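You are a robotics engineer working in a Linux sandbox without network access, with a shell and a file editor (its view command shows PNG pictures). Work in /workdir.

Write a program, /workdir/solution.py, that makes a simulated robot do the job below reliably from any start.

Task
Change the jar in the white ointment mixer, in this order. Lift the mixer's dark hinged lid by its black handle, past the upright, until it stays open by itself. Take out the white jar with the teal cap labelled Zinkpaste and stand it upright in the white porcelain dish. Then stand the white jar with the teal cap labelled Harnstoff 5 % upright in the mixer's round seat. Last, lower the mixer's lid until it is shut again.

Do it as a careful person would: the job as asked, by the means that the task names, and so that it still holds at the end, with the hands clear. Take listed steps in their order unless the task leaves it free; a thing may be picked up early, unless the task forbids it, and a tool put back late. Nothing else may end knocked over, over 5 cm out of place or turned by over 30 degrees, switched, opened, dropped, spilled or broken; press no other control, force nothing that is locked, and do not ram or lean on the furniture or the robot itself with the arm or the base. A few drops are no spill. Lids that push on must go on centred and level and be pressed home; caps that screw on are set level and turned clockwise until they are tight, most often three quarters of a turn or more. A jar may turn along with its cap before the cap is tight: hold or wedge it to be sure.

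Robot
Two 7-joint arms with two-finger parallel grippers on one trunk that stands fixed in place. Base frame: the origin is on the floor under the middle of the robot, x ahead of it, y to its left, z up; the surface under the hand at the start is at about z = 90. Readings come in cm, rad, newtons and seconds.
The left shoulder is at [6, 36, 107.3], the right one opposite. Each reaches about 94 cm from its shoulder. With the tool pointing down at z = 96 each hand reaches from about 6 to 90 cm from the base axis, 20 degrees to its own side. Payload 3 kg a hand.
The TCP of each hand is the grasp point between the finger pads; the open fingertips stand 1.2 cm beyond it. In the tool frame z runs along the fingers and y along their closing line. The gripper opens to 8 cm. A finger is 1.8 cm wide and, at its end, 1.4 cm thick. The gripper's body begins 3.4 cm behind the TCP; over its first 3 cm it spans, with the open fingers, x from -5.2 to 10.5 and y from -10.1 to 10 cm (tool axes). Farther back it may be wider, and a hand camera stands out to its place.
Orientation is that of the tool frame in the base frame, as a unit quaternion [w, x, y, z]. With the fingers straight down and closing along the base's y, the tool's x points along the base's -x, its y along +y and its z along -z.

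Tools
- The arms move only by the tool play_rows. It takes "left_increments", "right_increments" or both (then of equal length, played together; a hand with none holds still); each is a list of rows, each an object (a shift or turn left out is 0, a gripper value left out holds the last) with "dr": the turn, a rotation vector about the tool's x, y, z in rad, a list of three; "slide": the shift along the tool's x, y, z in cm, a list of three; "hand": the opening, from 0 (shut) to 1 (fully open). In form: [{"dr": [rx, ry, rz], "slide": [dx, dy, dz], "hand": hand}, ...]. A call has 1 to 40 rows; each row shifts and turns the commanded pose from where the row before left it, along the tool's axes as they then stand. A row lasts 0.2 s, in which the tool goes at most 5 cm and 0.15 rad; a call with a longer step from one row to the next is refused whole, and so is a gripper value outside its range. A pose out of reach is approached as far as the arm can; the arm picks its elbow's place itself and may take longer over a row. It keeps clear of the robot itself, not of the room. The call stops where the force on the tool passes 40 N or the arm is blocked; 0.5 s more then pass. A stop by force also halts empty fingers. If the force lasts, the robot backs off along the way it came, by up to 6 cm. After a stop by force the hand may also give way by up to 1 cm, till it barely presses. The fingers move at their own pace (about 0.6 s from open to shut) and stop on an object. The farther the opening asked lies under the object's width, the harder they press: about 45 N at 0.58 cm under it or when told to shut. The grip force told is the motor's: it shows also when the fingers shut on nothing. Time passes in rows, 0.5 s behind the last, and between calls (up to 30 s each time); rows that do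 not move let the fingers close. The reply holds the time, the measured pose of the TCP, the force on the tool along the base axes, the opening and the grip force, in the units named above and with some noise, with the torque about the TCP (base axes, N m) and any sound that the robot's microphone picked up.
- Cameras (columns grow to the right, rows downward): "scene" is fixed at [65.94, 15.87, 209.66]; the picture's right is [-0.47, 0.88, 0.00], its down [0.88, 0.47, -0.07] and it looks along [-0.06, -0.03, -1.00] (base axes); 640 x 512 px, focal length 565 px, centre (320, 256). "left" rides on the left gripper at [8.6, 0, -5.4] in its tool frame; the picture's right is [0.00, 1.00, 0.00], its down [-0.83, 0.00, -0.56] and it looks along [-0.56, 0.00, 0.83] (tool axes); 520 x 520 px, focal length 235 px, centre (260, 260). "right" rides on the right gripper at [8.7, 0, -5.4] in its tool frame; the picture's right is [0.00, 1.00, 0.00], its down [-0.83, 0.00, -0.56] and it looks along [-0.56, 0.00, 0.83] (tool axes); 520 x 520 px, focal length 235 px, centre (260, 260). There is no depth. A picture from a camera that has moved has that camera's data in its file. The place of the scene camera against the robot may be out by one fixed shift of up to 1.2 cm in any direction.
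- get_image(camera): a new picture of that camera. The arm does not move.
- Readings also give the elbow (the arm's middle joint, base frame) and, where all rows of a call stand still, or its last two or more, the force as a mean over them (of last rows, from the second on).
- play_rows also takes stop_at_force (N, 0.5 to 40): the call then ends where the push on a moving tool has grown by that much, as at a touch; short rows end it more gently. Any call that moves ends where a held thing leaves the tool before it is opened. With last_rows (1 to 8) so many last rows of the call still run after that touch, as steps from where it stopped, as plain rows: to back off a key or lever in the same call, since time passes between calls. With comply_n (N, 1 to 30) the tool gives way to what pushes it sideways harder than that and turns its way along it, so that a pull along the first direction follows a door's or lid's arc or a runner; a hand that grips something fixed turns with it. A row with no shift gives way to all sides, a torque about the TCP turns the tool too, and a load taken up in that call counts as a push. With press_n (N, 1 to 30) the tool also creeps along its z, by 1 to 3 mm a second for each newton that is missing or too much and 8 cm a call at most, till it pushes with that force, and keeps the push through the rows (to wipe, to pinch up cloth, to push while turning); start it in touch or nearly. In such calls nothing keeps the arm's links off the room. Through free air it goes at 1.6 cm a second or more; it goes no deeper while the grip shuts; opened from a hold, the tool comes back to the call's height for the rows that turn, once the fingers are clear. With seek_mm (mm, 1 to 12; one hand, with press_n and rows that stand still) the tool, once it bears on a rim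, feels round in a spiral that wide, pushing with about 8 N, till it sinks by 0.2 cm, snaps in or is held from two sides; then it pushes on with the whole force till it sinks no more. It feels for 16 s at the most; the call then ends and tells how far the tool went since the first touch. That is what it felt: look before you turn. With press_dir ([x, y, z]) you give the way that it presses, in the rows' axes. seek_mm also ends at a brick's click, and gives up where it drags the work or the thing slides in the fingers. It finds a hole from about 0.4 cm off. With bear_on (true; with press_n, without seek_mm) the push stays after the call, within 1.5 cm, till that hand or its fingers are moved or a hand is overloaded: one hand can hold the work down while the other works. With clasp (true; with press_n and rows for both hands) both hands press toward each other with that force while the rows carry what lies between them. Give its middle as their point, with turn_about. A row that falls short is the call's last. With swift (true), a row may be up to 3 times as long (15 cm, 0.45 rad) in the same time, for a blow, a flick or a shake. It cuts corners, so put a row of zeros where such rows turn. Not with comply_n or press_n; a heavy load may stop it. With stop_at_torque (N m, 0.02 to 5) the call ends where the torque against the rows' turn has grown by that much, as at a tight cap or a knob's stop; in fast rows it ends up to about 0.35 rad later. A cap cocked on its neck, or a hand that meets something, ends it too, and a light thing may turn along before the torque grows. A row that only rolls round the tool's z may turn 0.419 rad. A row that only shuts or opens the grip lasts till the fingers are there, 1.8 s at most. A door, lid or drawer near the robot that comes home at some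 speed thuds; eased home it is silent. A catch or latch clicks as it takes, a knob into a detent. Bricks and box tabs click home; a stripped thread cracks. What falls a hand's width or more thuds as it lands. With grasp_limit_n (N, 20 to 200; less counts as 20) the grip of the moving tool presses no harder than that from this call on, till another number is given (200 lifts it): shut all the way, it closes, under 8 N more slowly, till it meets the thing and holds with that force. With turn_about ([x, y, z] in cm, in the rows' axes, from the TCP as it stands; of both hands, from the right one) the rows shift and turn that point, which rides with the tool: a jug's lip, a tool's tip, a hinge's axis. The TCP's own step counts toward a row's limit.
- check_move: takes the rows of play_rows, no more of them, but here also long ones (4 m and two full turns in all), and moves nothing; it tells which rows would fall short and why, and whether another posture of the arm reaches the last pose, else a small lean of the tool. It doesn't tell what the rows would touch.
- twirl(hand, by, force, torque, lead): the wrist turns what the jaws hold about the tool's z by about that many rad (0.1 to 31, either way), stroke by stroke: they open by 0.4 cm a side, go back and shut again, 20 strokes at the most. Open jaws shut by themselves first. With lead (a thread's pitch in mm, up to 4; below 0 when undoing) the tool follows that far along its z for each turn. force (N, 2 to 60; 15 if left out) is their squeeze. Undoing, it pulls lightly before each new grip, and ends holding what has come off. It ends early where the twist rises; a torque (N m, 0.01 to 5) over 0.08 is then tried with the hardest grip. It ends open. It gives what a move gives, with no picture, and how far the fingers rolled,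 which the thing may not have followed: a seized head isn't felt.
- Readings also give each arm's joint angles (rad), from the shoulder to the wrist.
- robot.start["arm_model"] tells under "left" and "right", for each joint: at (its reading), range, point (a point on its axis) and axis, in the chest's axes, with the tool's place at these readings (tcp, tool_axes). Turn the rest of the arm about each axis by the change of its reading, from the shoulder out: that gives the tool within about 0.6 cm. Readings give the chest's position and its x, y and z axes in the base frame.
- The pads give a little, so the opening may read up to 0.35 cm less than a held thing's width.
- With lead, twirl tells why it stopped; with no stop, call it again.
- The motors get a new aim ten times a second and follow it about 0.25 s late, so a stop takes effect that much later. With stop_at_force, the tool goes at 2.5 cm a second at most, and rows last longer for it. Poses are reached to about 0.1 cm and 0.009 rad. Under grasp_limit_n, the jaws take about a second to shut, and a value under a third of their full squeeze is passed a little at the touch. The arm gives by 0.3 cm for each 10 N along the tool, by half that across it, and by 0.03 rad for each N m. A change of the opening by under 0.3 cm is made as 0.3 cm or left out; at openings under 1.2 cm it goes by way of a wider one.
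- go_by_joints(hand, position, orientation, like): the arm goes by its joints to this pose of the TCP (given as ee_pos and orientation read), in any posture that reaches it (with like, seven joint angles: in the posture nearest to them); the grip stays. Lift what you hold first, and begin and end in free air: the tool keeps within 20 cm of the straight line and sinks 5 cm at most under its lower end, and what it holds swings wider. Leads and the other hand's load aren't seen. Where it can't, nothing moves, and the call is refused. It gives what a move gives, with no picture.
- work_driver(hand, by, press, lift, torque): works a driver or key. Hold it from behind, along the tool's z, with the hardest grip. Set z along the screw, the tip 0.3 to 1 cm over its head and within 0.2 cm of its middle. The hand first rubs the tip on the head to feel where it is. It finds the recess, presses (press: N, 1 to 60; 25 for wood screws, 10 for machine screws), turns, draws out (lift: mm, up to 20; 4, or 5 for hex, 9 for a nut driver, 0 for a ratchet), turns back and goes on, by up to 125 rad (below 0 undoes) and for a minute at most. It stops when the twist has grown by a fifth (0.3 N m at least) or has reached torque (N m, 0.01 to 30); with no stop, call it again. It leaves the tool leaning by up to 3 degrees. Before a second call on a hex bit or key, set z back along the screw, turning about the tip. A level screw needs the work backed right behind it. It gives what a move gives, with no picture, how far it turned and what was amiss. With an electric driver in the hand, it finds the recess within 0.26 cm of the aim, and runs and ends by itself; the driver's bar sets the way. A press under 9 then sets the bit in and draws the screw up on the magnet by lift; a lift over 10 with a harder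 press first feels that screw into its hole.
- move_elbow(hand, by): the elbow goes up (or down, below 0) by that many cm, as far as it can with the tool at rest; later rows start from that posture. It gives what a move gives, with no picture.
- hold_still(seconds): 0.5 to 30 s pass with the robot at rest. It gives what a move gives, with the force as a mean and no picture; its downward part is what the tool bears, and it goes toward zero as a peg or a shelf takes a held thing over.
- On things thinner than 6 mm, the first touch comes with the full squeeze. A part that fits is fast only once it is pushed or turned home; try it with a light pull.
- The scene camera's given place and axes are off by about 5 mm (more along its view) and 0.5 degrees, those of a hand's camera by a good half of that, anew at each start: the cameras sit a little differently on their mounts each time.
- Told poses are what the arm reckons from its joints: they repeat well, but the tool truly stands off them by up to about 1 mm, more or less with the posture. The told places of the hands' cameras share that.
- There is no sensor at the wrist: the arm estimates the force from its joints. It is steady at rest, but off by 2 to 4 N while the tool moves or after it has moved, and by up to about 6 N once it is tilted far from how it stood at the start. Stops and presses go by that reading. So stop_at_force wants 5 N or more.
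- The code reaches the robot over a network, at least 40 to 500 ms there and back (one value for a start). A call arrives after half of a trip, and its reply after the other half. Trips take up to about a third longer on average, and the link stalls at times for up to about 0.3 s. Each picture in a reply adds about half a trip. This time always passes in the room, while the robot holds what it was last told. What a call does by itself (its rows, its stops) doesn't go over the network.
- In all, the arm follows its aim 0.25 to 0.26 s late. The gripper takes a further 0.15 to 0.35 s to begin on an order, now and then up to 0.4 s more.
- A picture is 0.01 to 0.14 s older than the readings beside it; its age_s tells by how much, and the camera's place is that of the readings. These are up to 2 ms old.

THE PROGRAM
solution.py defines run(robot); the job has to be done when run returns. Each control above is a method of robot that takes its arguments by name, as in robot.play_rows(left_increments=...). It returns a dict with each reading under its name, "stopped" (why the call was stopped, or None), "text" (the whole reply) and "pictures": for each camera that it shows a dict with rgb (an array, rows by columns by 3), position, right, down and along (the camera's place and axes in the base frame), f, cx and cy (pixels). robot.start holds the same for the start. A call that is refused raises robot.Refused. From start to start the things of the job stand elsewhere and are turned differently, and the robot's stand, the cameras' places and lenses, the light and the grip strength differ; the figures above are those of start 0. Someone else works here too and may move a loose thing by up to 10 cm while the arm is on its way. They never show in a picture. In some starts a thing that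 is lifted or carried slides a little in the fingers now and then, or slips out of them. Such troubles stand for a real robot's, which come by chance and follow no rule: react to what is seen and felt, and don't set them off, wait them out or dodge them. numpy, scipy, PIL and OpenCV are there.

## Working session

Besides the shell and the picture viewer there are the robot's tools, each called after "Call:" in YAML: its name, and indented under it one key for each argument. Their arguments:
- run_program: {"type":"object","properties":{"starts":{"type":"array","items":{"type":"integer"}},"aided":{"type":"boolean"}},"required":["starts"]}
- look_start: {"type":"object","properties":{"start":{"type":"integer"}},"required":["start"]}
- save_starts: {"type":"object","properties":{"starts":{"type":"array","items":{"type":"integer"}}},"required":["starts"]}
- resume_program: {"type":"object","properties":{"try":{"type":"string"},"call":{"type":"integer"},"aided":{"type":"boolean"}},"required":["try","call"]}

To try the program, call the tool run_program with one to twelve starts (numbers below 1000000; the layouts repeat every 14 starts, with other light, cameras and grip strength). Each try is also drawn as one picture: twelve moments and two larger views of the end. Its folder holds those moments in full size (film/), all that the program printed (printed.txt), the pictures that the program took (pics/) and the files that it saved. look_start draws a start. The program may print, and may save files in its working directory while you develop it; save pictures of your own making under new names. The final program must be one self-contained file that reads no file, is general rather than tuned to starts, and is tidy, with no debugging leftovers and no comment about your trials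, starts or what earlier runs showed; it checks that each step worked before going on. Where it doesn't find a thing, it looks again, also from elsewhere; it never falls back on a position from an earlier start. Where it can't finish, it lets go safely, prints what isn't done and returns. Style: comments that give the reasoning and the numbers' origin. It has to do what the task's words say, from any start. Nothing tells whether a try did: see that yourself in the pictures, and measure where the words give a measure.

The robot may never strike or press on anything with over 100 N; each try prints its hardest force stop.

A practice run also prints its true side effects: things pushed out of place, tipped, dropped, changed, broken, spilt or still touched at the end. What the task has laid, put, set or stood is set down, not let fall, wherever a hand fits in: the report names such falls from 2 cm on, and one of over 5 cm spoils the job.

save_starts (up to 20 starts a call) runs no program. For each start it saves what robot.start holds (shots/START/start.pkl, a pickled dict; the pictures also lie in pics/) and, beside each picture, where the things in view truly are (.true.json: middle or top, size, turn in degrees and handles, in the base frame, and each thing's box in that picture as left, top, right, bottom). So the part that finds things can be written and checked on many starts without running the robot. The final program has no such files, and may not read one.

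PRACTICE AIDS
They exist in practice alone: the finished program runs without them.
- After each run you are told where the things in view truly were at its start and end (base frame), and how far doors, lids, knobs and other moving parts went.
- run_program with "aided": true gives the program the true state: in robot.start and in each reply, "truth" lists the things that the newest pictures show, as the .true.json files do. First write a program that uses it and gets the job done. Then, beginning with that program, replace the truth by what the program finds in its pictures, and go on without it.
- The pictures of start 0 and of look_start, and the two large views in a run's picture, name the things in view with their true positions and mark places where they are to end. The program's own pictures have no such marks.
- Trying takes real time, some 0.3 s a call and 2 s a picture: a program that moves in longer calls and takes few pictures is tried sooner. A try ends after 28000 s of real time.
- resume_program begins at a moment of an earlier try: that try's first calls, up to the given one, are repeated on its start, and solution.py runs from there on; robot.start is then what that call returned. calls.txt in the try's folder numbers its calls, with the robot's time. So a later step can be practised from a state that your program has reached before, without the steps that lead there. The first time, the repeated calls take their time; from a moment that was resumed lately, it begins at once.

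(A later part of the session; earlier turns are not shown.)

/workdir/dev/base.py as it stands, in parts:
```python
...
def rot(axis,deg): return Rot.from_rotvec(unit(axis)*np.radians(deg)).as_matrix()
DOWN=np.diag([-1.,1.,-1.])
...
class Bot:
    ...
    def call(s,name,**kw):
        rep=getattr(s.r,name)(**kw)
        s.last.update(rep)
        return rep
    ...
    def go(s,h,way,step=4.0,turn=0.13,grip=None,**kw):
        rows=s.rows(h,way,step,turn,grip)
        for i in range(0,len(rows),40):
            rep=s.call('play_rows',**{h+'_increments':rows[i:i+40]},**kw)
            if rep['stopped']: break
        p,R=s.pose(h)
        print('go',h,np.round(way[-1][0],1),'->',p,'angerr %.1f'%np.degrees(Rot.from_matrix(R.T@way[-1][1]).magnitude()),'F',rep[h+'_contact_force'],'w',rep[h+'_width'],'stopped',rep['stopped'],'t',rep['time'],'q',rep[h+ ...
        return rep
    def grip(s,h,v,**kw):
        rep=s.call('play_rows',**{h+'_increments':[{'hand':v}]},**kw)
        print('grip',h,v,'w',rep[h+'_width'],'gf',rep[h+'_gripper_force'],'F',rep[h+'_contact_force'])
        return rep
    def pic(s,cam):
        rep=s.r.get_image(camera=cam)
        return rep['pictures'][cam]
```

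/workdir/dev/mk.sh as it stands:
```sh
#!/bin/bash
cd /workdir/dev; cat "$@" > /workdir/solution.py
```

Call:
run_program:
  starts: [0]
  aided: true

```text
start 0: the program ran to its end; ended at 16 s after 14 calls; force stops 0; side effects: none; picture: runs/002_start0/film.png
truly, at the start (base frame, cm): ointment mixer lid middle [72.3, 30.0, 109.6], turned to -0.0 degrees (shut 0.0, open 100.0); catch dish top [82.6, -4.1, 90.7], turned 18.0 degrees; mixing jar middle [48.0, 11.0, 93.6], turned -90.0 degrees; lid middle [48.0, 11.0, 96.8], turned -90.0 degrees
truly, at the end (base frame, cm): ointment mixer lid middle [72.3, 30.0, 109.6], turned to -0.0 degrees (shut 0.0, open 100.0); catch dish top [82.6, -4.1, 90.7], turned 18.0 degrees; mixing jar middle [48.0, 11.0, 93.6], turned -90.0 degrees; salicylic acid jar middle [91.6, -5.7, 148.3], turned -76.0 degrees; zinc oxide jar middle [91.5, 7.1, 148.3], turned -90.0 degrees; porcelain dish middle [82.6, -4.1, 92.1], turned 18.0 degrees; lid middle [91.6, -5.7, 154.2], turned -76.0 degrees; ointment mixer start key middle [58.0, 28.0, 100.1], slid to -0.0 (shut 0.0, open 0.2); hotplate stirrer middle [70.0, -23.0, 94.2], turned -90.0 degrees; ointment mixer stop key middle [58.0, 23.5, 100.1], slid to -0.0 (shut 0.0, open 0.2); ointment mixer power switch middle [57.9, 18.5, 100.3], turned to -12.0 degrees (shut -12.0, open 12.0); lid middle [91.5, 7.1, 154.2], turned -90.0 degrees; hotplate stirrer speed dial middle [59.5, -27.7, 98.0], turned to 0.0 degrees (shut 0.0, open 240.0); zinc oxide jar middle [91.6, 20.0, 148.3], turned -97.0 degrees; ointment mixer time dial middle [54.0, 24.0, 96.0], turned to 0.0 degrees (shut 0.0, open 180.0); lid middle [48.0, 11.0, 96.8], turned -90.0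 degrees
truly, parts that move: ointment mixer lid turns from 0 (shut) to 100 (open) degrees: -0 at the start, -0 to -0 on the way, -0 at the end; ointment mixer start key slides from 0 (shut) to 2 (open) mm: -0 at the start, -0 to -0 on the way, -0 at the end; ointment mixer stop key slides from 0 (shut) to 2 (open) mm: -0 at the start, -0 to -0 on the way, -0 at the end; ointment mixer power switch turns from -12 (shut) to 12 (open) degrees: -12 at the start, -12 to -12 on the way, -12 at the end; ointment mixer time dial turns from 0 (shut) to 180 (open) degrees: 0 at the start, 0 to 0 on the way, 0 at the end; hotplate stirrer heat dial turns from 0 (shut) to 240 (open) degrees: 0 at the start, 0 to 0 on the way, 0 at the end; hotplate stirrer speed dial turns from 0 (shut) to 240 (open) degrees: 0 at the start, 0 to 0 on the way, 0 at the end
go left [ 55  30 130] -> [ 54.94  30.04 130.  ] angerr 0.2 F [-1.1, 0.7, 0.6] w 8.0 stopped None t 1.7 q [0.059, -0.169, 0.054, 1.672, 0.01, 1.641, 0.112]
time: 1.7
left_ee_pos: [54.94, 30.04, 130.0]
left_orientation: [-0.001, 0.001, 1.0, 0.0]
left_contact_force: [-1.1, 0.7, 0.6]
left_ft_torque: [-0.05, -0.16, -0.02]
left_width: 8.0
left_gripper_force: 0.2
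left_joint angles: [0.059, -0.169, 0.054, 1.672, 0.01, 1.641, 0.112]
left_elbow: [8.8, 35.41, 139.81]
right_ee_pos: [40.71, -5.51, 137.74]
right_orientation: [0.001, 0.001, 1.0, 0.0]
right_contact_force: [0.4, 1.0, 1.0]
right_ft_torque: [-0.09, 0.17, -0.25]
right_width: 8.0
right_gripper_force: 0.0
right_joint angles: [0.574, -0.171, 0.124, 1.457, 0.023, 1.852, 0.703]
right_elbow: [7.69, -33.69, 139.8]
left joints allow a turn about the tool's z of: [3.84, -1.92]
chest position: [-0.04, -0.0, 107.3]
chest axes: [[1.0, 0.0, 0.0004], [0.0, 1.0, 0.0], [-0.0004, 0.0, 1.0]]
['stopped', 'text', 'time', 'left_ee_pos', 'left_orientation', 'left_contact_force', 'left_ft_torque', 'left_width', 'left_gripper_force', 'left_joint angles', 'left_elbow', 'right_ee_pos', 'right_orientation', 'right_contact_force', 'right_ft_torque', 'right_width', 'right_gripper_force', 'right_joint angles', 'right_elbow', "left joints allow a turn about the tool's z of", 'chest position', 'chest axes', 'truth', 'pictures'] []
taken
['stopped', 'text', 'taken', 'truth', 'pictures']
go left [ 55  30 130] -> [ 55.01  29.97 130.  ] angerr 0.2 F [-2.3, -0.5, 1.1] w 8.0 stopped None t 4.1 q [0.021, -0.614, 0.096, 2.426, -0.094, 0.457, 0.194]
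go left [ 55  15 120] -> [ 55.04  15.   119.97] angerr 0.3 F [-2.4, 0.1, 1.0] w 8.0 stopped None t 6.1 q [-0.209, -0.501, 0.592, 2.487, -0.251, 0.272, 0.661]
go left [ 52  30 116] -> [ 52.01  30.03 115.93] angerr 0.3 F [-2.2, -0.6, 0.8] w 8.0 stopped None t 7.8 q [0.044, -0.602, 0.091, 2.686, -0.094, 0.367, 0.208]
go left [ 50  30 135] -> [ 50.02  29.98 135.05] angerr 0.4 F [-0.5, 0.5, -0.6] w 8.0 stopped None t 10.2 q [0.091, -0.267, 0.033, 1.635, 0.014, 1.773, 0.122]
go right [ 64  10 118] -> [ 63.97  10.03 118.05] angerr 0.5 F [-0.4, -1.1, 3.0] w 8.0 stopped None t 13.6 q [0.49, 0.354, 0.072, 1.497, 0.782, 0.977, -1.375]
go right [ 72  -5 125] -> [ 71.92  -4.96 125.02] angerr 0.5 F [-0.5, 1.1, 2.9] w 8.0 stopped None t 15.8 q [0.361, 0.264, -0.04, 1.477, 0.733, 0.986, -1.175]
```

```bash
cd /workdir; ls runs/002_start0 runs/002_start0/pics runs/002_start0/film; cat runs/002_start0/calls.txt; cat > dev/mont.py <<'EOF'
import sys,glob
from PIL import Image
out=sys.argv[1]; cols=int(sys.argv[2]); fs=sys.argv[3:]
ims=[Image.open(f).convert('RGB') for f in fs]
w=max(i.width for i in ims); h=max(i.height for i in ims)
im=Image.new('RGB',(w*cols,h*((len(ims)+cols-1)//cols)))
for j,x in enumerate(ims): im.paste(x,((j%cols)*w,(j//cols)*h))
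im.save(out)
EOF
python3 dev/mont.py pics/a.png 3 $(ls runs/002_start0/pics/*.png | tail -6)
```

```text
runs/002_start0:
calls.txt
film
film.png
pics
printed.txt
solution.py

runs/002_start0/film:
00_0s.png
01_0s.png
02_6s.png
03_6s.png
04_6s.png
05_14s.png
06_14s.png
07_16s.png
08_16s.png
09_16s.png
10_16s.png
11_16s.png

runs/002_start0/pics:
000_left.json
000_left.png
000_right.json
000_right.png
000_scene.json
000_scene.png
002_left.json
002_left.png
004_left.json
004_left.png
007_left.json
007_left.png
009_left.json
009_left.png
013_right.json
013_right.png
015_right.json
015_right.png
016_scene.json
016_scene.png
1 1.7 s play_rows
2 1.9 s get_image
3 4.1 s play_rows
4 4.3 s get_image
5 6.1 s play_rows
6 6.3 s get_image
7 7.8 s play_rows
8 8.0 s get_image
9 10.2 s play_rows
10 13.6 s play_rows
11 13.8 s get_image
12 15.8 s play_rows
13 16.0 s get_image
14 16.2 s get_image
```

View /workdir/pics/a.png

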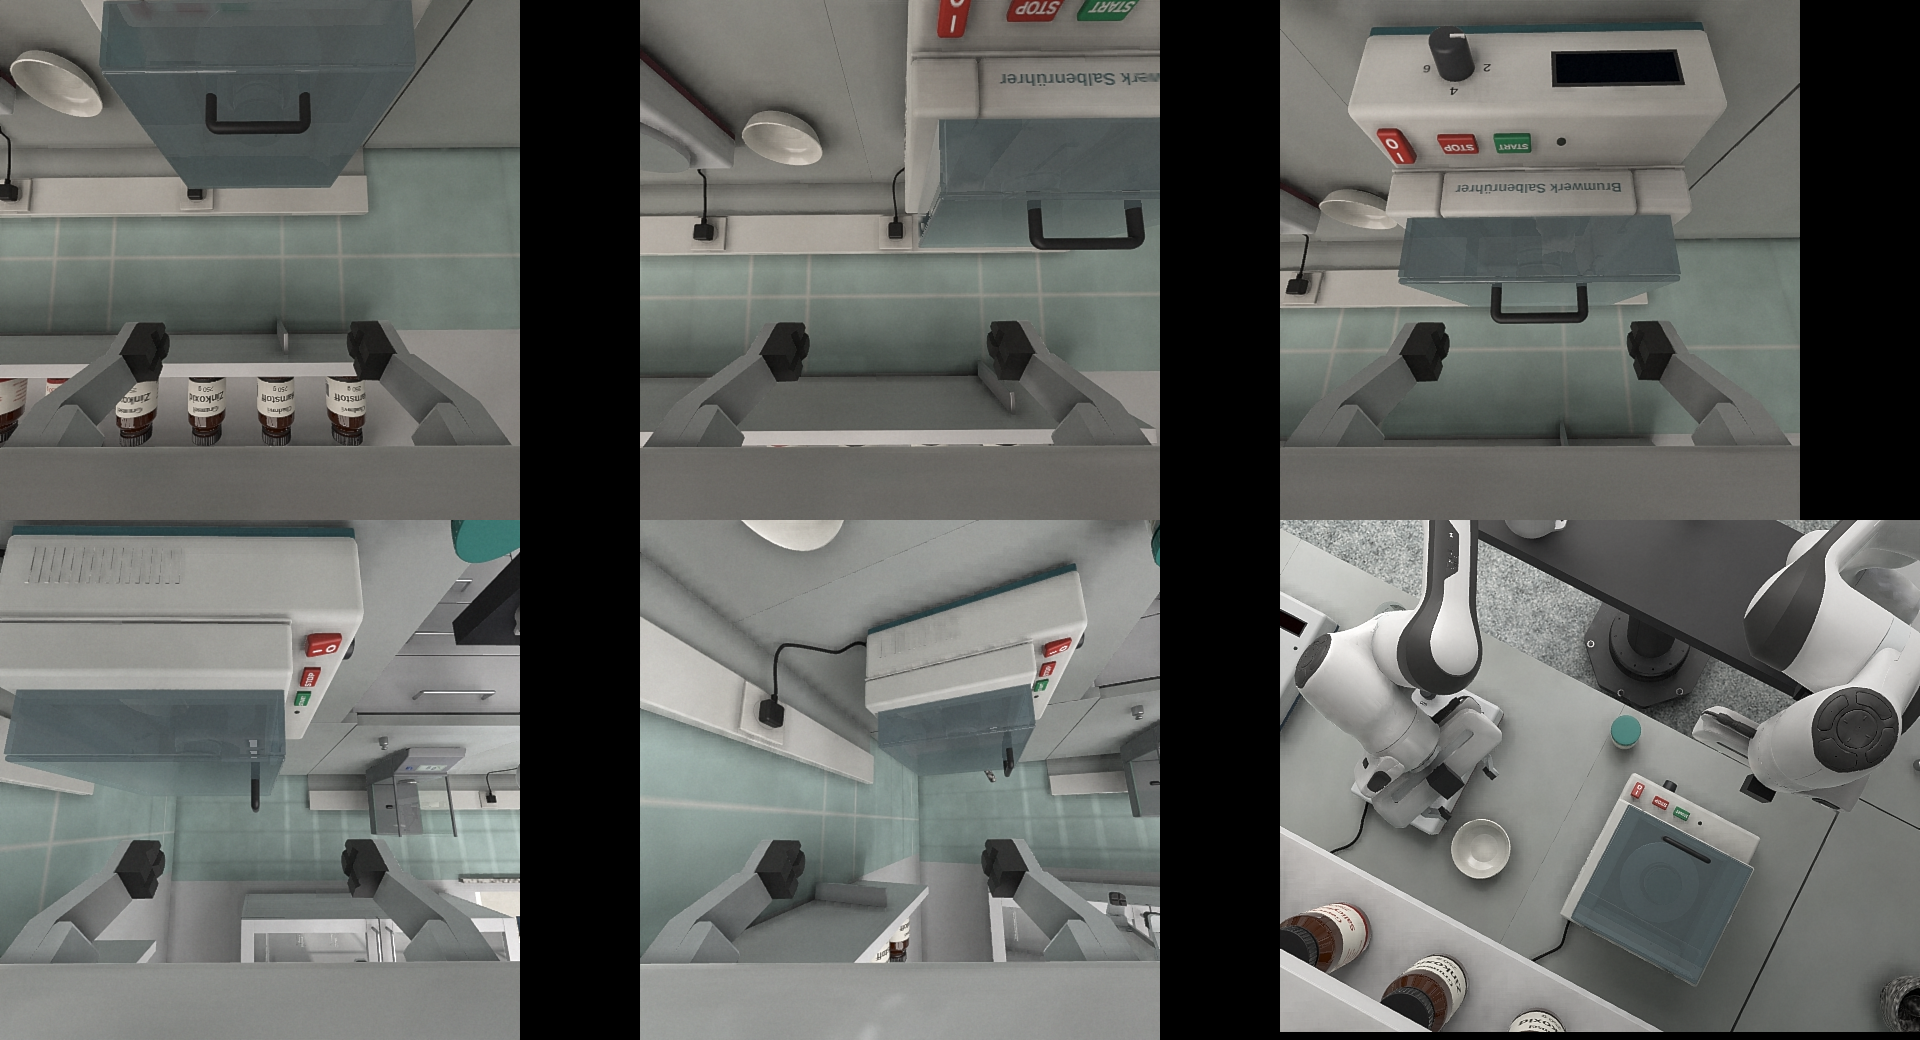

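View /workdir/runs/002_start0/film.png

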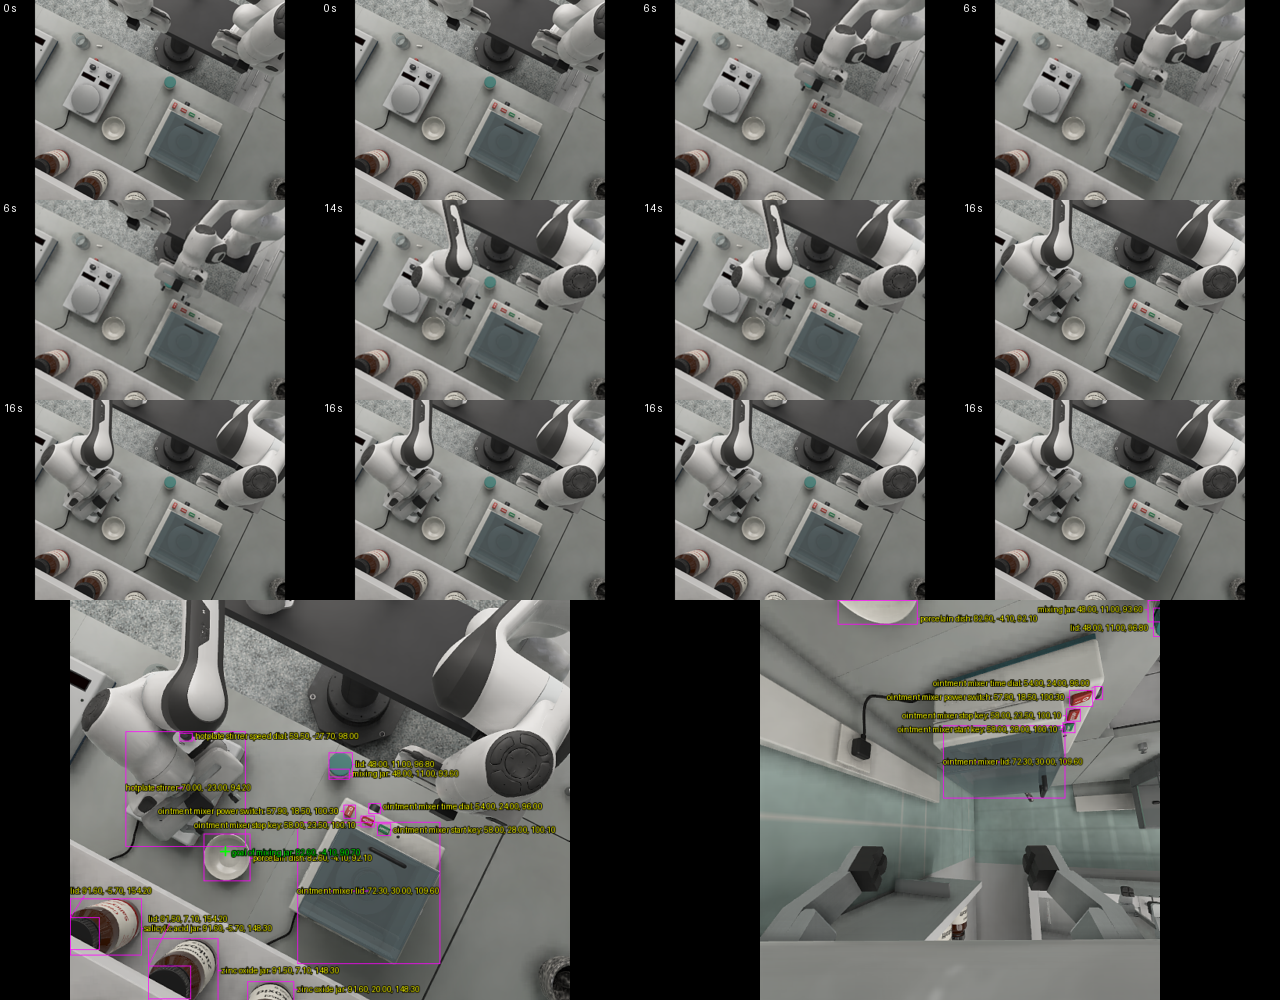

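```bash
cd /workdir; cat > dev/ut.py <<'EOF'
import numpy as np, json, cv2
from PIL import Image, ImageDraw
def load(path):
    path=path.replace('.png','')
    d=json.load(open(path+'.json'))
    for k in ('position','right','down','along'): d[k]=np.array(d[k],float)
    d['rgb']=np.array(Image.open(path+'.png').convert('RGB'))
    return d
def ray(p,u,v):
    d=p['along']+p['right']*(u-p['cx'])/p['f']+p['down']*(v-p['cy'])/p['f']; return d/np.linalg.norm(d)
def hit(p,u,v,ax,val):
    d=ray(p,u,v); return p['position']+d*(val-p['position'][ax])/d[ax]
def proj(p,X):
    d=np.asarray(X,float)-p['position']; z=d@p['along']
    return np.stack([p['cx']+p['f']*(d@p['right'])/z,p['cy']+p['f']*(d@p['down'])/z],-1)
def tri(obs):
    A=np.zeros((3,3));b=np.zeros(3)
    for p,u,v in obs:
        d=ray(p,u,v);M=np.eye(3)-np.outer(d,d);A+=M;b+=M@p['position']
    return np.linalg.solve(A,b)
def zoom(p,box,k=4,grid=10):
    im=Image.fromarray(p['rgb'] if isinstance(p,dict) else p).crop(box).resize(((box[2]-box[0])*k,(box[3]-box[1])*k),Image.BICUBIC)
    d=ImageDraw.Draw(im)
    if grid:
        for x in range((box[0]//grid+1)*grid,box[2],grid):
            d.line([((x-box[0])*k,0),((x-box[0])*k,6)],fill='yellow')
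            if x%(2*grid)==0: d.text(((x-box[0])*k-8,8),str(x),fill='yellow')
        for y in range((box[1]//grid+1)*grid,box[3],grid):
            d.line([(0,(y-box[1])*k),(6,(y-box[1])*k)],fill='yellow')
            if y%(2*grid)==0: d.text((8,(y-box[1])*k-5),str(y),fill='yellow')
    return im
def sheet(ims,cols,out):
    ims=[Image.fromarray(i) if isinstance(i,np.ndarray) else i for i in ims]
    w=max(i.width for i in ims); h=max(i.height for i in ims)
    im=Image.new('RGB',(w*cols,h*((len(ims)+cols-1)//cols)))
    for j,x in enumerate(ims): im.paste(x,((j%cols)*w,(j//cols)*h))
    im.save(out)
EOF
python3 - <<'EOF'
import sys; sys.path.insert(0,'dev')
from ut import *
D='runs/002_start0/pics/'
a=load(D+'004_left');b=load(D+'007_left');c=load(D+'009_left');e=load(D+'013_right');f=load(D+'015_right')
np.set_printoptions(precision=2,suppress=True)
# handle in c
for u,v in [(211,317),(308,317),(260,313),(260,323),(216,285),(303,285),(119,278),(400,278)]:
    print(u,v,hit(c,u,v,0,64),hit(c,u,v,0,61))
print('side'); 
for u,v in [(255,288),(251,280),(260,280),(256,258)]: print(hit(e,u,v,1,25.5))
for u,v in [(5,237),(286,235),(14,171),(283,170),(292,105),(292,160),(362,95),(355,17),(10,14)]: print(u,v,hit(e,u,v,1,18),hit(e,u,v,1,17))
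print('shelf front lower edge',tri([(a,260,364),(b,300,431)]))
for x in (83,84,85,86): print(x,hit(a,260,364,0,x),hit(b,260,431,0,x),hit(a,260,377,0,x))
for x in (103,105,107,109): print(x,hit(a,260,333,0,x),hit(b,260,375,0,x), hit(a,260,148,0,x))
for z in (136,137,138): print('bracket',hit(a,286,351,2,z),hit(b,372,410,2,z))
sheet([zoom(c,(180,240,340,400),5),zoom(e,(180,160,340,320),5)],2,'pics/a.png')
EOF
```

```text
211 317 [ 64.    25.52 113.67] [ 61.    26.14 113.79]
308 317 [ 64.    34.35 113.7 ] [ 61.    33.76 113.81]
260 313 [ 64.    29.98 113.33] [ 61.    29.99 113.5 ]
260 323 [ 64.    29.98 114.21] [ 61.    29.99 114.26]
216 285 [ 64.    25.83 110.73] [ 61.    26.41 111.25]
303 285 [ 64.    34.05 110.76] [ 61.    33.5  111.28]
119 278 [ 64.    16.54 110.03] [ 61.    18.38 110.64]
400 278 [ 64.    43.29 110.12] [ 61.    41.49 110.72]
side
[ 64.49  25.5  113.95]
[ 64.93  25.5  113.09]
[ 63.96  25.5  113.09]
[ 64.4   25.5  110.67]
5 237 [ 84.   18.  110.5] [ 82.88  17.   110.79]
286 235 [ 61.93  18.   110.28] [ 62.05  17.   110.58]
14 171 [ 84.39  18.   104.83] [ 83.25  17.   105.44]
283 170 [ 62.08  18.   104.67] [ 62.19  17.   105.28]
292 105 [61.18 18.   98.39] [61.34 17.   99.35]
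292 160 [ 61.31  18.   103.74] [ 61.46  17.   104.41]
362 95 [54.92 18.   97.32] [55.43 17.   98.35]
355 17 [54.91 18.   88.57] [55.42 17.   90.08]
10 14 [87.95 18.   88.39] [86.61 17.   89.92]
shelf front lower edge [101.88  26.9  147.56]
83 [ 83.    29.95 139.23] [ 83.    14.96 138.78] [ 83.    29.95 141.15]
84 [ 84.    29.95 139.56] [ 84.    14.96 139.37] [ 84.    29.95 141.53]
85 [ 85.    29.95 139.89] [ 85.    14.96 139.95] [ 85.    29.95 141.91]
86 [ 86.    29.95 140.22] [ 86.    14.96 140.54] [ 86.    29.95 142.29]
103 [103.    29.95 138.7 ] [103.    14.96 138.17] [103.    29.91  92.16]
105 [105.    29.95 139.11] [105.    14.96 138.91] [105.    29.91  90.96]
107 [107.    29.95 139.52] [107.    14.96 139.66] [107.    29.91  89.75]
109 [109.    29.95 139.93] [109.    14.96 140.4 ] [109.    29.91  88.55]
bracket [ 78.35  33.47 136.  ] [ 83.36  32.02 136.  ]
bracket [ 81.95  33.85 137.  ] [ 85.34  32.91 137.  ]
bracket [ 85.55  34.24 138.  ] [ 87.32  33.8  138.  ]
```

View /workdir/pics/a.png

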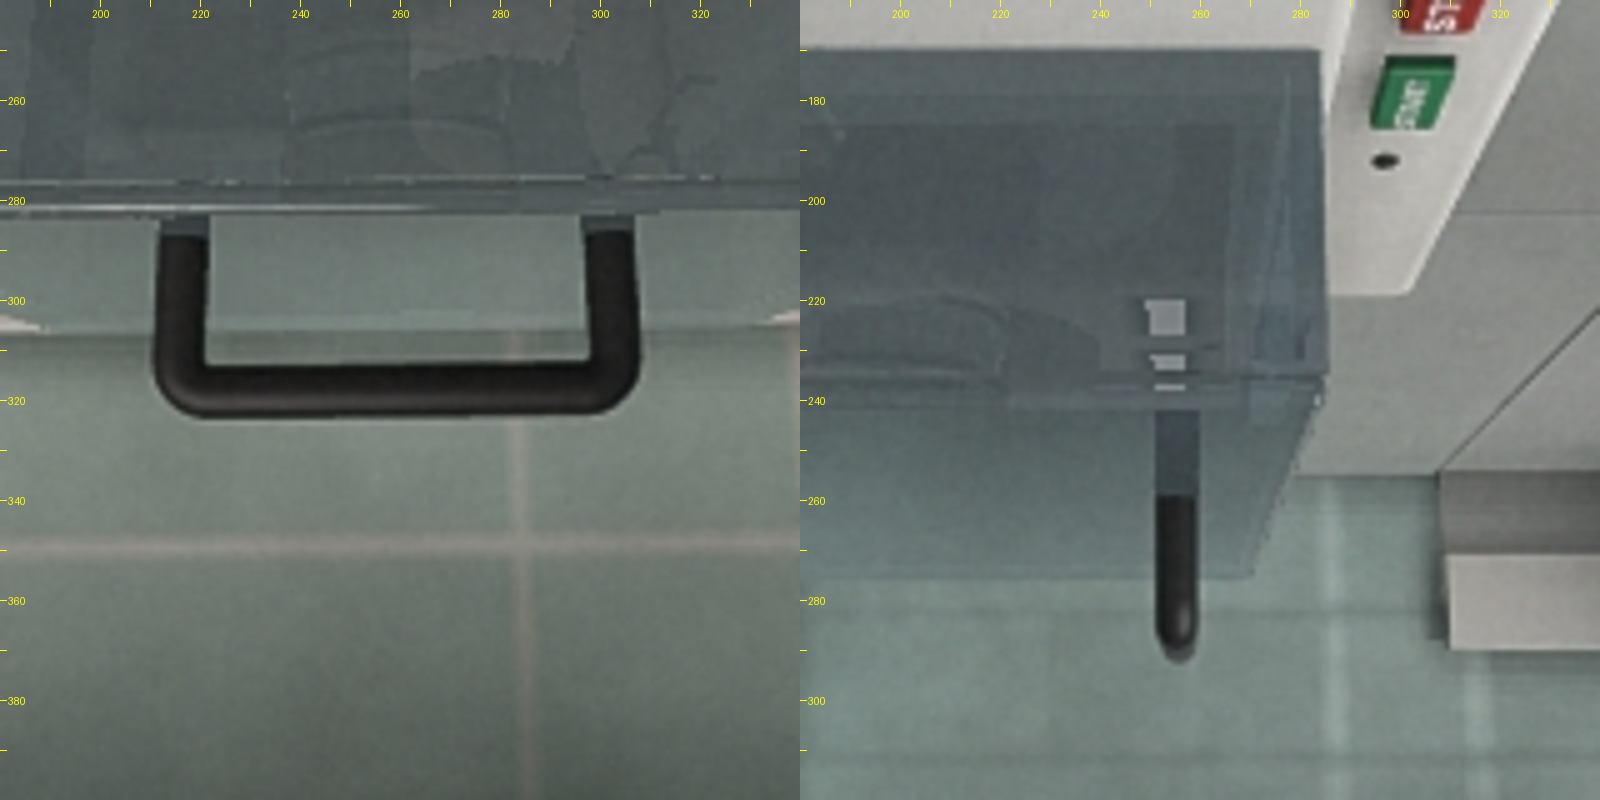

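```bash
cd /workdir/dev; cat > tr.py <<'EOF'
def truth(b,name,cam='scene'):
    rep=b.r.get_image(camera=cam)
    T=rep['truth']
    if isinstance(T,dict): T=T.get('things',T)
    return [t for t in T if t['name']==name]
def lidang(b,cam='left'):
    t=truth(b,'ointment mixer lid',cam)
    return t[0]['now'] if t else None
def lidpt(piv,th,rel): return np.array(piv,float)+rot([0,1,0],th)@np.array(rel,float)
HANDLE=[-19.5,0,8.5]
def tilt(phi,roll=0): return rot([0,1,0],-phi)@DOWN@rot([0,0,1],roll)
def still(b,h,n=3):
    rep=b.call('play_rows',**{h+'_increments':[{}]*n})
    return np.array(rep[h+'_contact_force'])
EOF
cat > e2.py <<'EOF'
def run(robot):
    b=Bot(robot); L='left'
    print(robot.start['truth'])
    piv=truth(b,'ointment mixer lid')[0]['pivot']
    H=lidpt(piv,0,HANDLE)
    R=tilt(55,90)
    b.go(L,[(H-R[:,2]*12,R)],grip=0.3); b.pic(L)
    b.go(L,[(H-R[:,2]*3,R)]); b.pic(L)
    b.go(L,[(H,R)],stop_at_force=10); b.pic(L)
    print(still(b,L))
    b.grip(L,0,grasp_limit_n=25)
    print(still(b,L))
    prev=0
    for th in (2,5,10,20,30,40,50,55):
        way=[(lidpt(piv,t,HANDLE),tilt(55+min(t,50)*0.7-t,90)) for t in np.linspace(prev,th,5)[1:]]
        rep=b.go(L,way,stop_at_force=30); prev=th
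        F=still(b,L); a=np.radians(th+23.55)
        print('   th',th,'true',lidang(b),'F',F,'tang',F@[np.sin(a),0,np.cos(a)],'rad',F@[-np.cos(a),0,np.sin(a)],b.last['left_ft_torque'])
        if rep['stopped']: print(rep['text']); break
    b.grip(L,0.22); print(lidang(b),still(b,L),lidang(b))
    b.pic('scene')
EOF
./mk.sh base.py tr.py e2.py
```

```text
(no output)
```

Call:
run_program:
  starts: [0]
  aided: true

```text
start 0: the program ran to its end; ended at 44 s after 39 calls; force stops 0; side effects: mixer lid is still touched; picture: runs/003_start0/film.png
truly, at the start (base frame, cm): ointment mixer lid middle [72.3, 30.0, 109.6], turned to -0.0 degrees (shut 0.0, open 100.0); catch dish top [82.6, -4.1, 90.7], turned 18.0 degrees; mixing jar middle [48.0, 11.0, 93.6], turned -90.0 degrees; lid middle [48.0, 11.0, 96.8], turned -90.0 degrees
truly, at the end (base frame, cm): ointment mixer lid middle [80.2, 30.0, 116.9], turned to 53.3 degrees (shut 0.0, open 100.0); mixing jar middle [71.5, 30.0, 105.4], turned -90.0 degrees; catch dish top [82.6, -4.1, 90.7], turned 18.0 degrees; mixing jar middle [48.0, 11.0, 93.6], turned -90.0 degrees; mixer cup seat top [71.5, 30.0, 101.7], turned -90.0 degrees; lid middle [71.5, 30.0, 108.6], turned -90.0 degrees; zinc oxide jar middle [91.6, 20.0, 148.3], turned -97.0 degrees; mixer cup middle [71.5, 30.0, 101.4], turned to -0.0 degrees (shut 0.0, open 360.0); ointment mixer middle [70.0, 30.0, 97.5], turned -90.0 degrees; zinc oxide jar middle [91.5, 7.1, 148.3], turned -90.0 degrees; ointment mixer start key middle [58.0, 28.0, 100.1], slid to -0.0 (shut 0.0, open 0.2); ointment mixer stop key middle [58.0, 23.5, 100.1], slid to -0.0 (shut 0.0, open 0.2); ointment mixer power switch middle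 [57.9, 18.5, 100.3], turned to -12.0 degrees (shut -12.0, open 12.0); ointment mixer plug middle [102.8, 14.0, 104.0], turned -90.0 degrees; lid middle [91.5, 7.1, 154.2], turned -90.0 degrees; ointment mixer time dial middle [54.0, 24.0, 96.0], turned to 0.0 degrees (shut 0.0, open 180.0)
truly, parts that move: ointment mixer lid turns from 0 (shut) to 100 (open) degrees: -0 at the start, -0 to 54 on the way, 53.3 at the end; ointment mixer start key slides from 0 (shut) to 2 (open) mm: -0 at the start, -0 to -0 on the way, -0 at the end; ointment mixer stop key slides from 0 (shut) to 2 (open) mm: -0 at the start, -0 to -0 on the way, -0 at the end; ointment mixer power switch turns from -12 (shut) to 12 (open) degrees: -12 at the start, -12 to -12 on the way, -12 at the end; ointment mixer time dial turns from 0 (shut) to 180 (open) degrees: 0 at the start, 0 to 0 on the way, 0 at the end; making bench first unit first drawer slides from 0 (shut) to 430 (open) mm: 0 at the start, 0 to 0 on the way, 0 at the end; mixer cup turns from 0 (shut) to 360 (open) degrees: -0 at the start, -0 to -0 on the way, -0 at the end
.  30. 114.] -> [ 63.99  29.98 114.06] angerr 0.3 F [-2.5, -0.9, 2.6] w 2.35 stopped None t 7.6 q [-0.284, -0.15, 0.22, 2.363, -1.182, -0.08, -0.403]
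[-2.1 -0.9  1.8]
grip left 0 w 0.97 gf 26.7 F [-1.9, -0.8, 1.4]
[-2.  -1.1  1.1]
go left [ 64.3  30.  114.7] -> [ 64.3   30.01 114.69] angerr 0.4 F [-5.7, 1.7, 4.3] w 0.99 stopped None t 13.9 q [-0.161, -0.155, 0.119, 2.384, -0.99, -0.061, -0.593]
   th 2 true 2.0 F [-5.8  1.8  4.1] tang 1.1975261157620078 rad 7.00113785052601 [0.43, -0.37, 0.09]
go left [ 64.8  30.  115.7] -> [ 64.73  30.02 115.51] angerr 0.2 F [-7.3, 1.2, 0.8] w 0.97 stopped None t 16.9 q [-0.047, -0.162, 0.033, 2.386, -0.827, -0.019, -0.75]
   th 5 true 4.6 F [-7.3  1.3  0.9] tang -2.6982957442251037 rad 6.842455705132237 [0.29, -0.39, -0.09]
go left [ 65.8  30.  117.3] -> [ 65.82  29.99 117.27] angerr 0.4 F [-5.5, 1.4, -0.9] w 0.97 stopped None t 20.1 q [0.126, -0.166, -0.094, 2.354, -0.574, 0.056, -0.99]
   th 10 true 10.2 F [-5.2  1.2 -1. ] tang -3.7072591328522297 rad 3.781035535654715 [0.39, -0.43, 0.05]
go left [ 68.1  30.  120.2] -> [ 68.2   30.01 120.17] angerr 0.2 F [-2.1, -0.4, -3.6] w 0.97 stopped None t 23.9 q [0.227, -0.136, -0.152, 2.231, -0.363, 0.206, -1.18]
   th 20 true 20.3 F [-1.6 -0.7 -4.1] tang -4.073950623310847 rad -1.6652105929356669 [0.28, -0.45, -0.13]
go left [ 70.9  30.  122.6] -> [ 70.91  30.   122.57] angerr 0.2 F [0.1, -1.0, -4.3] w 0.97 stopped None t 27.6 q [0.264, -0.075, -0.175, 2.079, -0.22, 0.339, -1.309]
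   th 30 true 30.1 F [ 0.4 -1.1 -4.5] tang -2.3517945289511397 rad -3.857338783876195 [0.14, -0.3, -0.16]
go left [ 74.   30.  124.5] -> [ 74.05  29.99 124.57] angerr 0.5 F [-0.8, -3.9, -6.6] w 0.99 stopped None t 31.5 q [0.264, 0.019, -0.173, 1.885, -0.138, 0.499, -1.381]
   th 40 true 40.1 F [-0.3 -4.2 -6.7] tang -3.2528886810716995 rad -5.865041792566838 [0.24, -0.29, -0.17]
go left [ 77.5  30.  125.9] -> [ 76.99  29.99 125.81] angerr 3.7 F [-11.0, -2.8, -5.1] w 0.97 stopped None t 35.3 q [0.244, 0.145, -0.164, 1.641, -0.038, 0.73, -1.461]
   th 50 true 48.8 F [-10.9  -3.   -5.2] tang -11.926360941517977 rad -1.900503799689553 [0.25, 1.64, -0.32]
go left [ 79.3  30.  126.3] -> [ 78.83  30.   126.34] angerr 3.3 F [-22.5, -0.4, -9.5] w 0.96 stopped None t 38.5 q [0.225, 0.248, -0.157, 1.452, -0.003, 0.894, -1.485]
   th 55 true 54.0 F [-21.8  -0.6  -9.5] tang -23.25201399273642 rad -4.9833568286436964 [0.16, 4.0, -0.13]
grip left 0.22 w 2.0 gf 10.7 F [-22.3, -1.1, -9.1]
53.3 [-22.3  -1.   -9.1] 53.3
```

```bash
cd /workdir; head -c 1500 runs/003_start0/printed.txt; ls runs/003_start0/pics/*.png | tr '\n' ' '; F=($(ls runs/003_start0/pics/*.png)); n=${#F[@]}; python3 dev/mont.py pics/a.png 3 ${F[4]} ${F[5]} ${F[6]} ${F[$((n-6))]} ${F[$((n-4))]} ${F[$((n-1))]}
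```

```text
[{'name': 'ointment mixer lid', 'centre': [72.3, 30.0, 109.6], 'handles': [[64.0, 30.0, 114.0]], 'moves': 'turns', 'axis': [0.0, 1.0, 0.0], 'pivot': [83.5, 30.0, 105.5], 'now': -0.0, 'shut_open': [0.0, 100.0]}, {'name': 'catch dish', 'top': [82.6, -4.1, 90.7], 'size': [5.8, 5.8], 'yaw': 18.0}, {'name': 'mixing jar', 'centre': [48.0, 11.0, 93.6], 'size': [6.0, 6.0, 7.2], 'yaw': -90.0, 'tilt': 0, 'foot_top_z': [90.0, 97.2]}, {'name': 'lid', 'centre': [48.0, 11.0, 96.8], 'size': [6.0, 6.0, 1.5], 'yaw': -90.0, 'tilt': 0, 'foot_top_z': [96.0, 97.5]}]
go left [ 54.2  30.  120.9] -> [ 54.21  29.95 120.87] angerr 0.5 F [-2.8, -1.4, 1.2] w 2.37 stopped None t 3.7 q [0.199, -0.581, -0.155, 2.639, -0.782, 0.157, -0.831]
go left [ 61.5  30.  115.7] -> [ 61.48  30.04 115.7 ] angerr 0.5 F [-3.5, -2.0, 2.0] w 2.37 stopped None t 5.3 q [-0.091, -0.251, 0.049, 2.47, -0.976, -0.061, -0.607]
go left [ 64.  30. 114.] -> [ 63.99  29.98 114.06] angerr 0.3 F [-2.5, -0.9, 2.6] w 2.35 stopped None t 7.6 q [-0.284, -0.15, 0.22, 2.363, -1.182, -0.08, -0.403]
[-2.1 -0.9  1.8]
grip left 0 w 0.97 gf 26.7 F [-1.9, -0.8, 1.4]
[-2.  -1.1  1.1]
go left [ 64.3  30.  114.7] -> [ 64.3   30.01 114.69] angerr 0.4 F [-5.7, 1.7, 4.3] w 0.99 stopped None t 13.9 q [-0.161, -0.155, 0.119, 2.384, -0.99, -0.061, -0.593]
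   th 2 true 2.0 F [-5.8  1.8  4.1] tang 1.1975261157620078 rad 7.00113785052601 [0.43, -0.37, 0.09]
go left [ 64.8  30.  115.7] -> [ 64.73  30.02 115.51] angerr 0.2 F [-7.3, 1.2, 0.8] w 0.97 stopped Noneruns/003_start0/pics/000_left.png runs/003_start0/pics/000_right.png runs/003_start0/pics/000_scene.png runs/003_start0/pics/001_scene.png runs/003_start0/pics/003_left.png runs/003_start0/pics/006_left.png runs/003_start0/pics/008_left.png runs/003_start0/pics/015_left.png runs/003_start0/pics/019_left.png runs/003_start0/pics/022_left.png runs/003_start0/pics/026_left.png runs/003_start0/pics/029_left.png runs/003_start0/pics/033_left.png runs/003_start0/pics/037_left.png runs/003_start0/pics/040_left.png runs/003_start0/pics/043_left.png runs/003_start0/pics/045_left.png runs/003_start0/pics/046_scene.png 
```

View /workdir/pics/a.png

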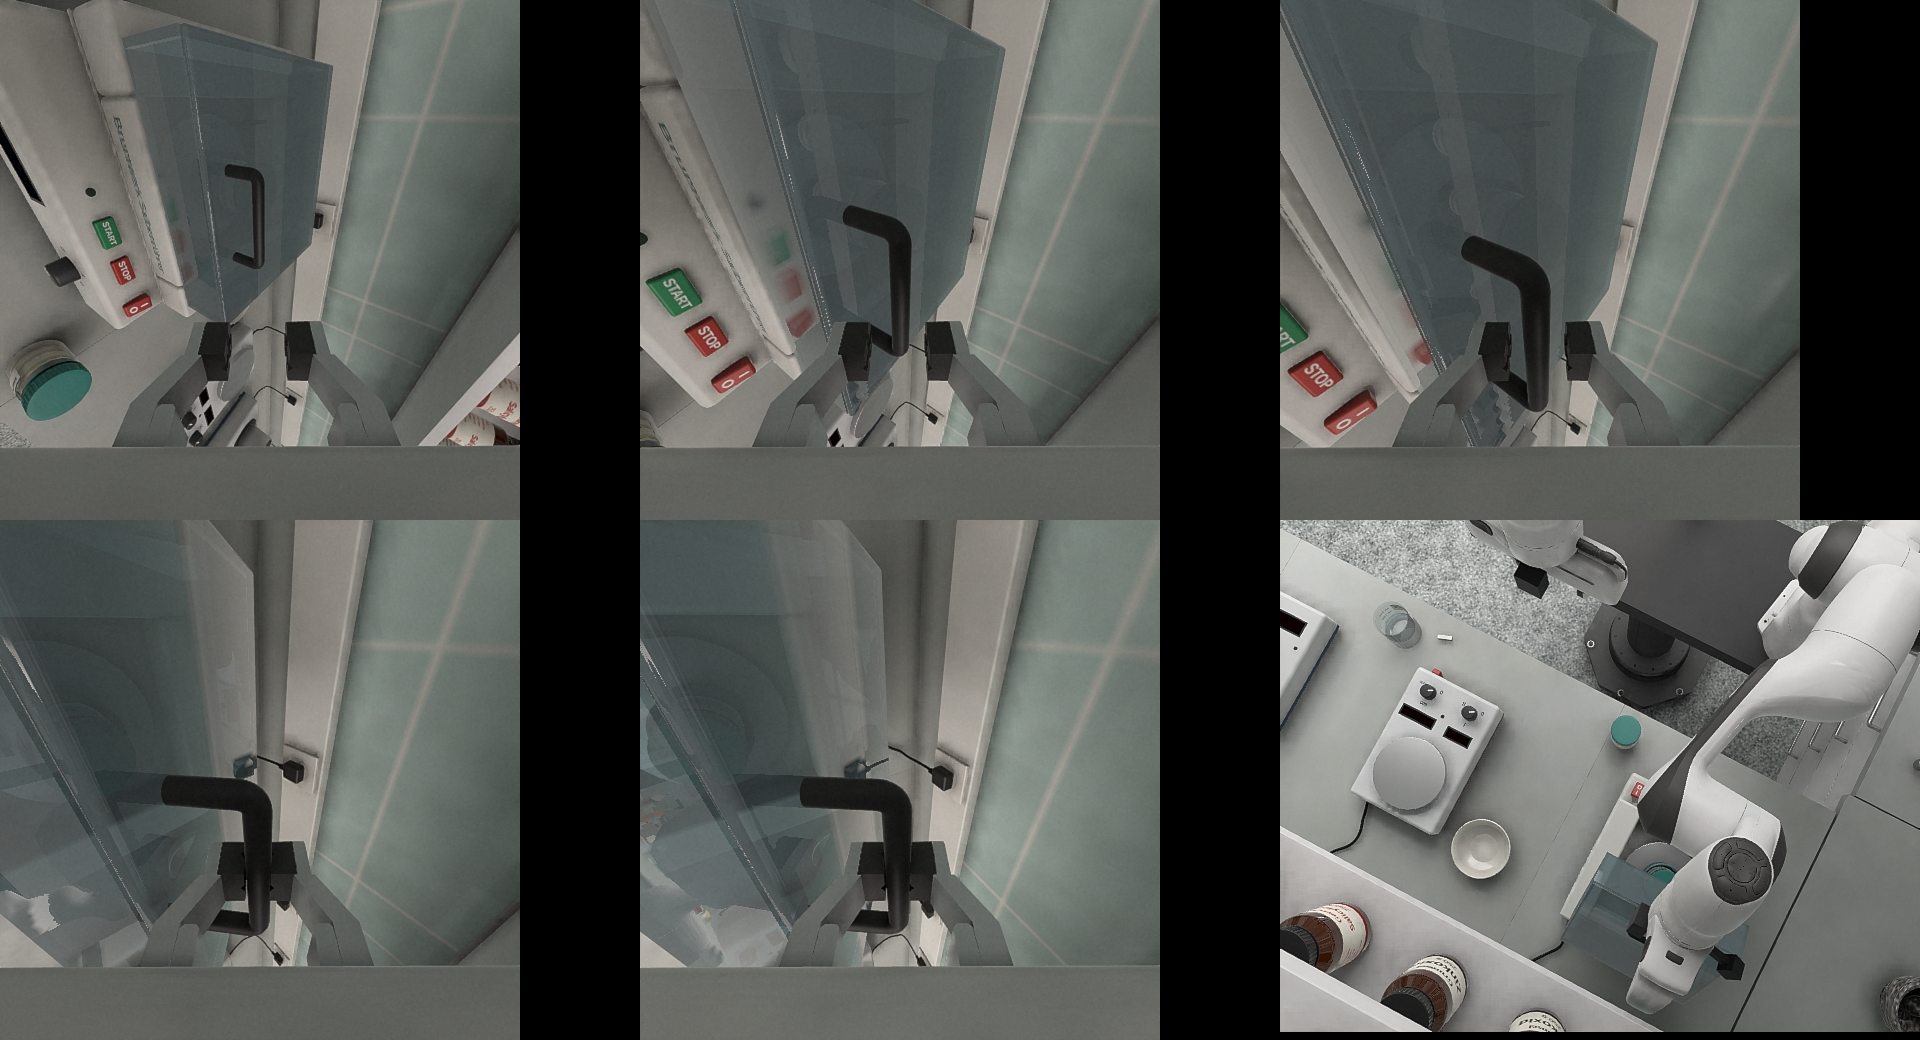

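```bash
cd /workdir/dev; cat > e2.py <<'EOF'
def run(robot):
    b=Bot(robot); L='left'
    piv=truth(b,'ointment mixer lid')[0]['pivot']
    H=lidpt(piv,0,HANDLE)
    R=tilt(45,90)
    b.go(L,[(H-R[:,2]*12,R),(H-R[:,2]*0.3,R)],grip=0.3)
    b.grip(L,0,grasp_limit_n=25)
    prev=0
    def P(t):
        R=tilt(45+min(t,50)*0.7-t,90)
        return lidpt(piv,t,HANDLE)-R[:,2]*0.3,R
    for th in (10,30,45,55,60):
        way=[P(t) for t in np.linspace(prev,th,7)[1:]]
        rep=b.go(L,way,stop_at_force=15); prev=th
        F=still(b,L); a=np.radians(th+23.55)
        print('   th',th,'true',lidang(b),'F',F,'tang %.1f'%(F@[np.sin(a),0,np.cos(a)]),b.last['left_ft_torque'])
        if rep['stopped']: print(rep['text']); break
        b.grip(L,0.24); print('   loose',lidang(b),still(b,L,10),lidang(b))
        b.grip(L,0)
    b.pic('scene')
EOF
./mk.sh base.py tr.py e2.py
```

```text
(no output)
```

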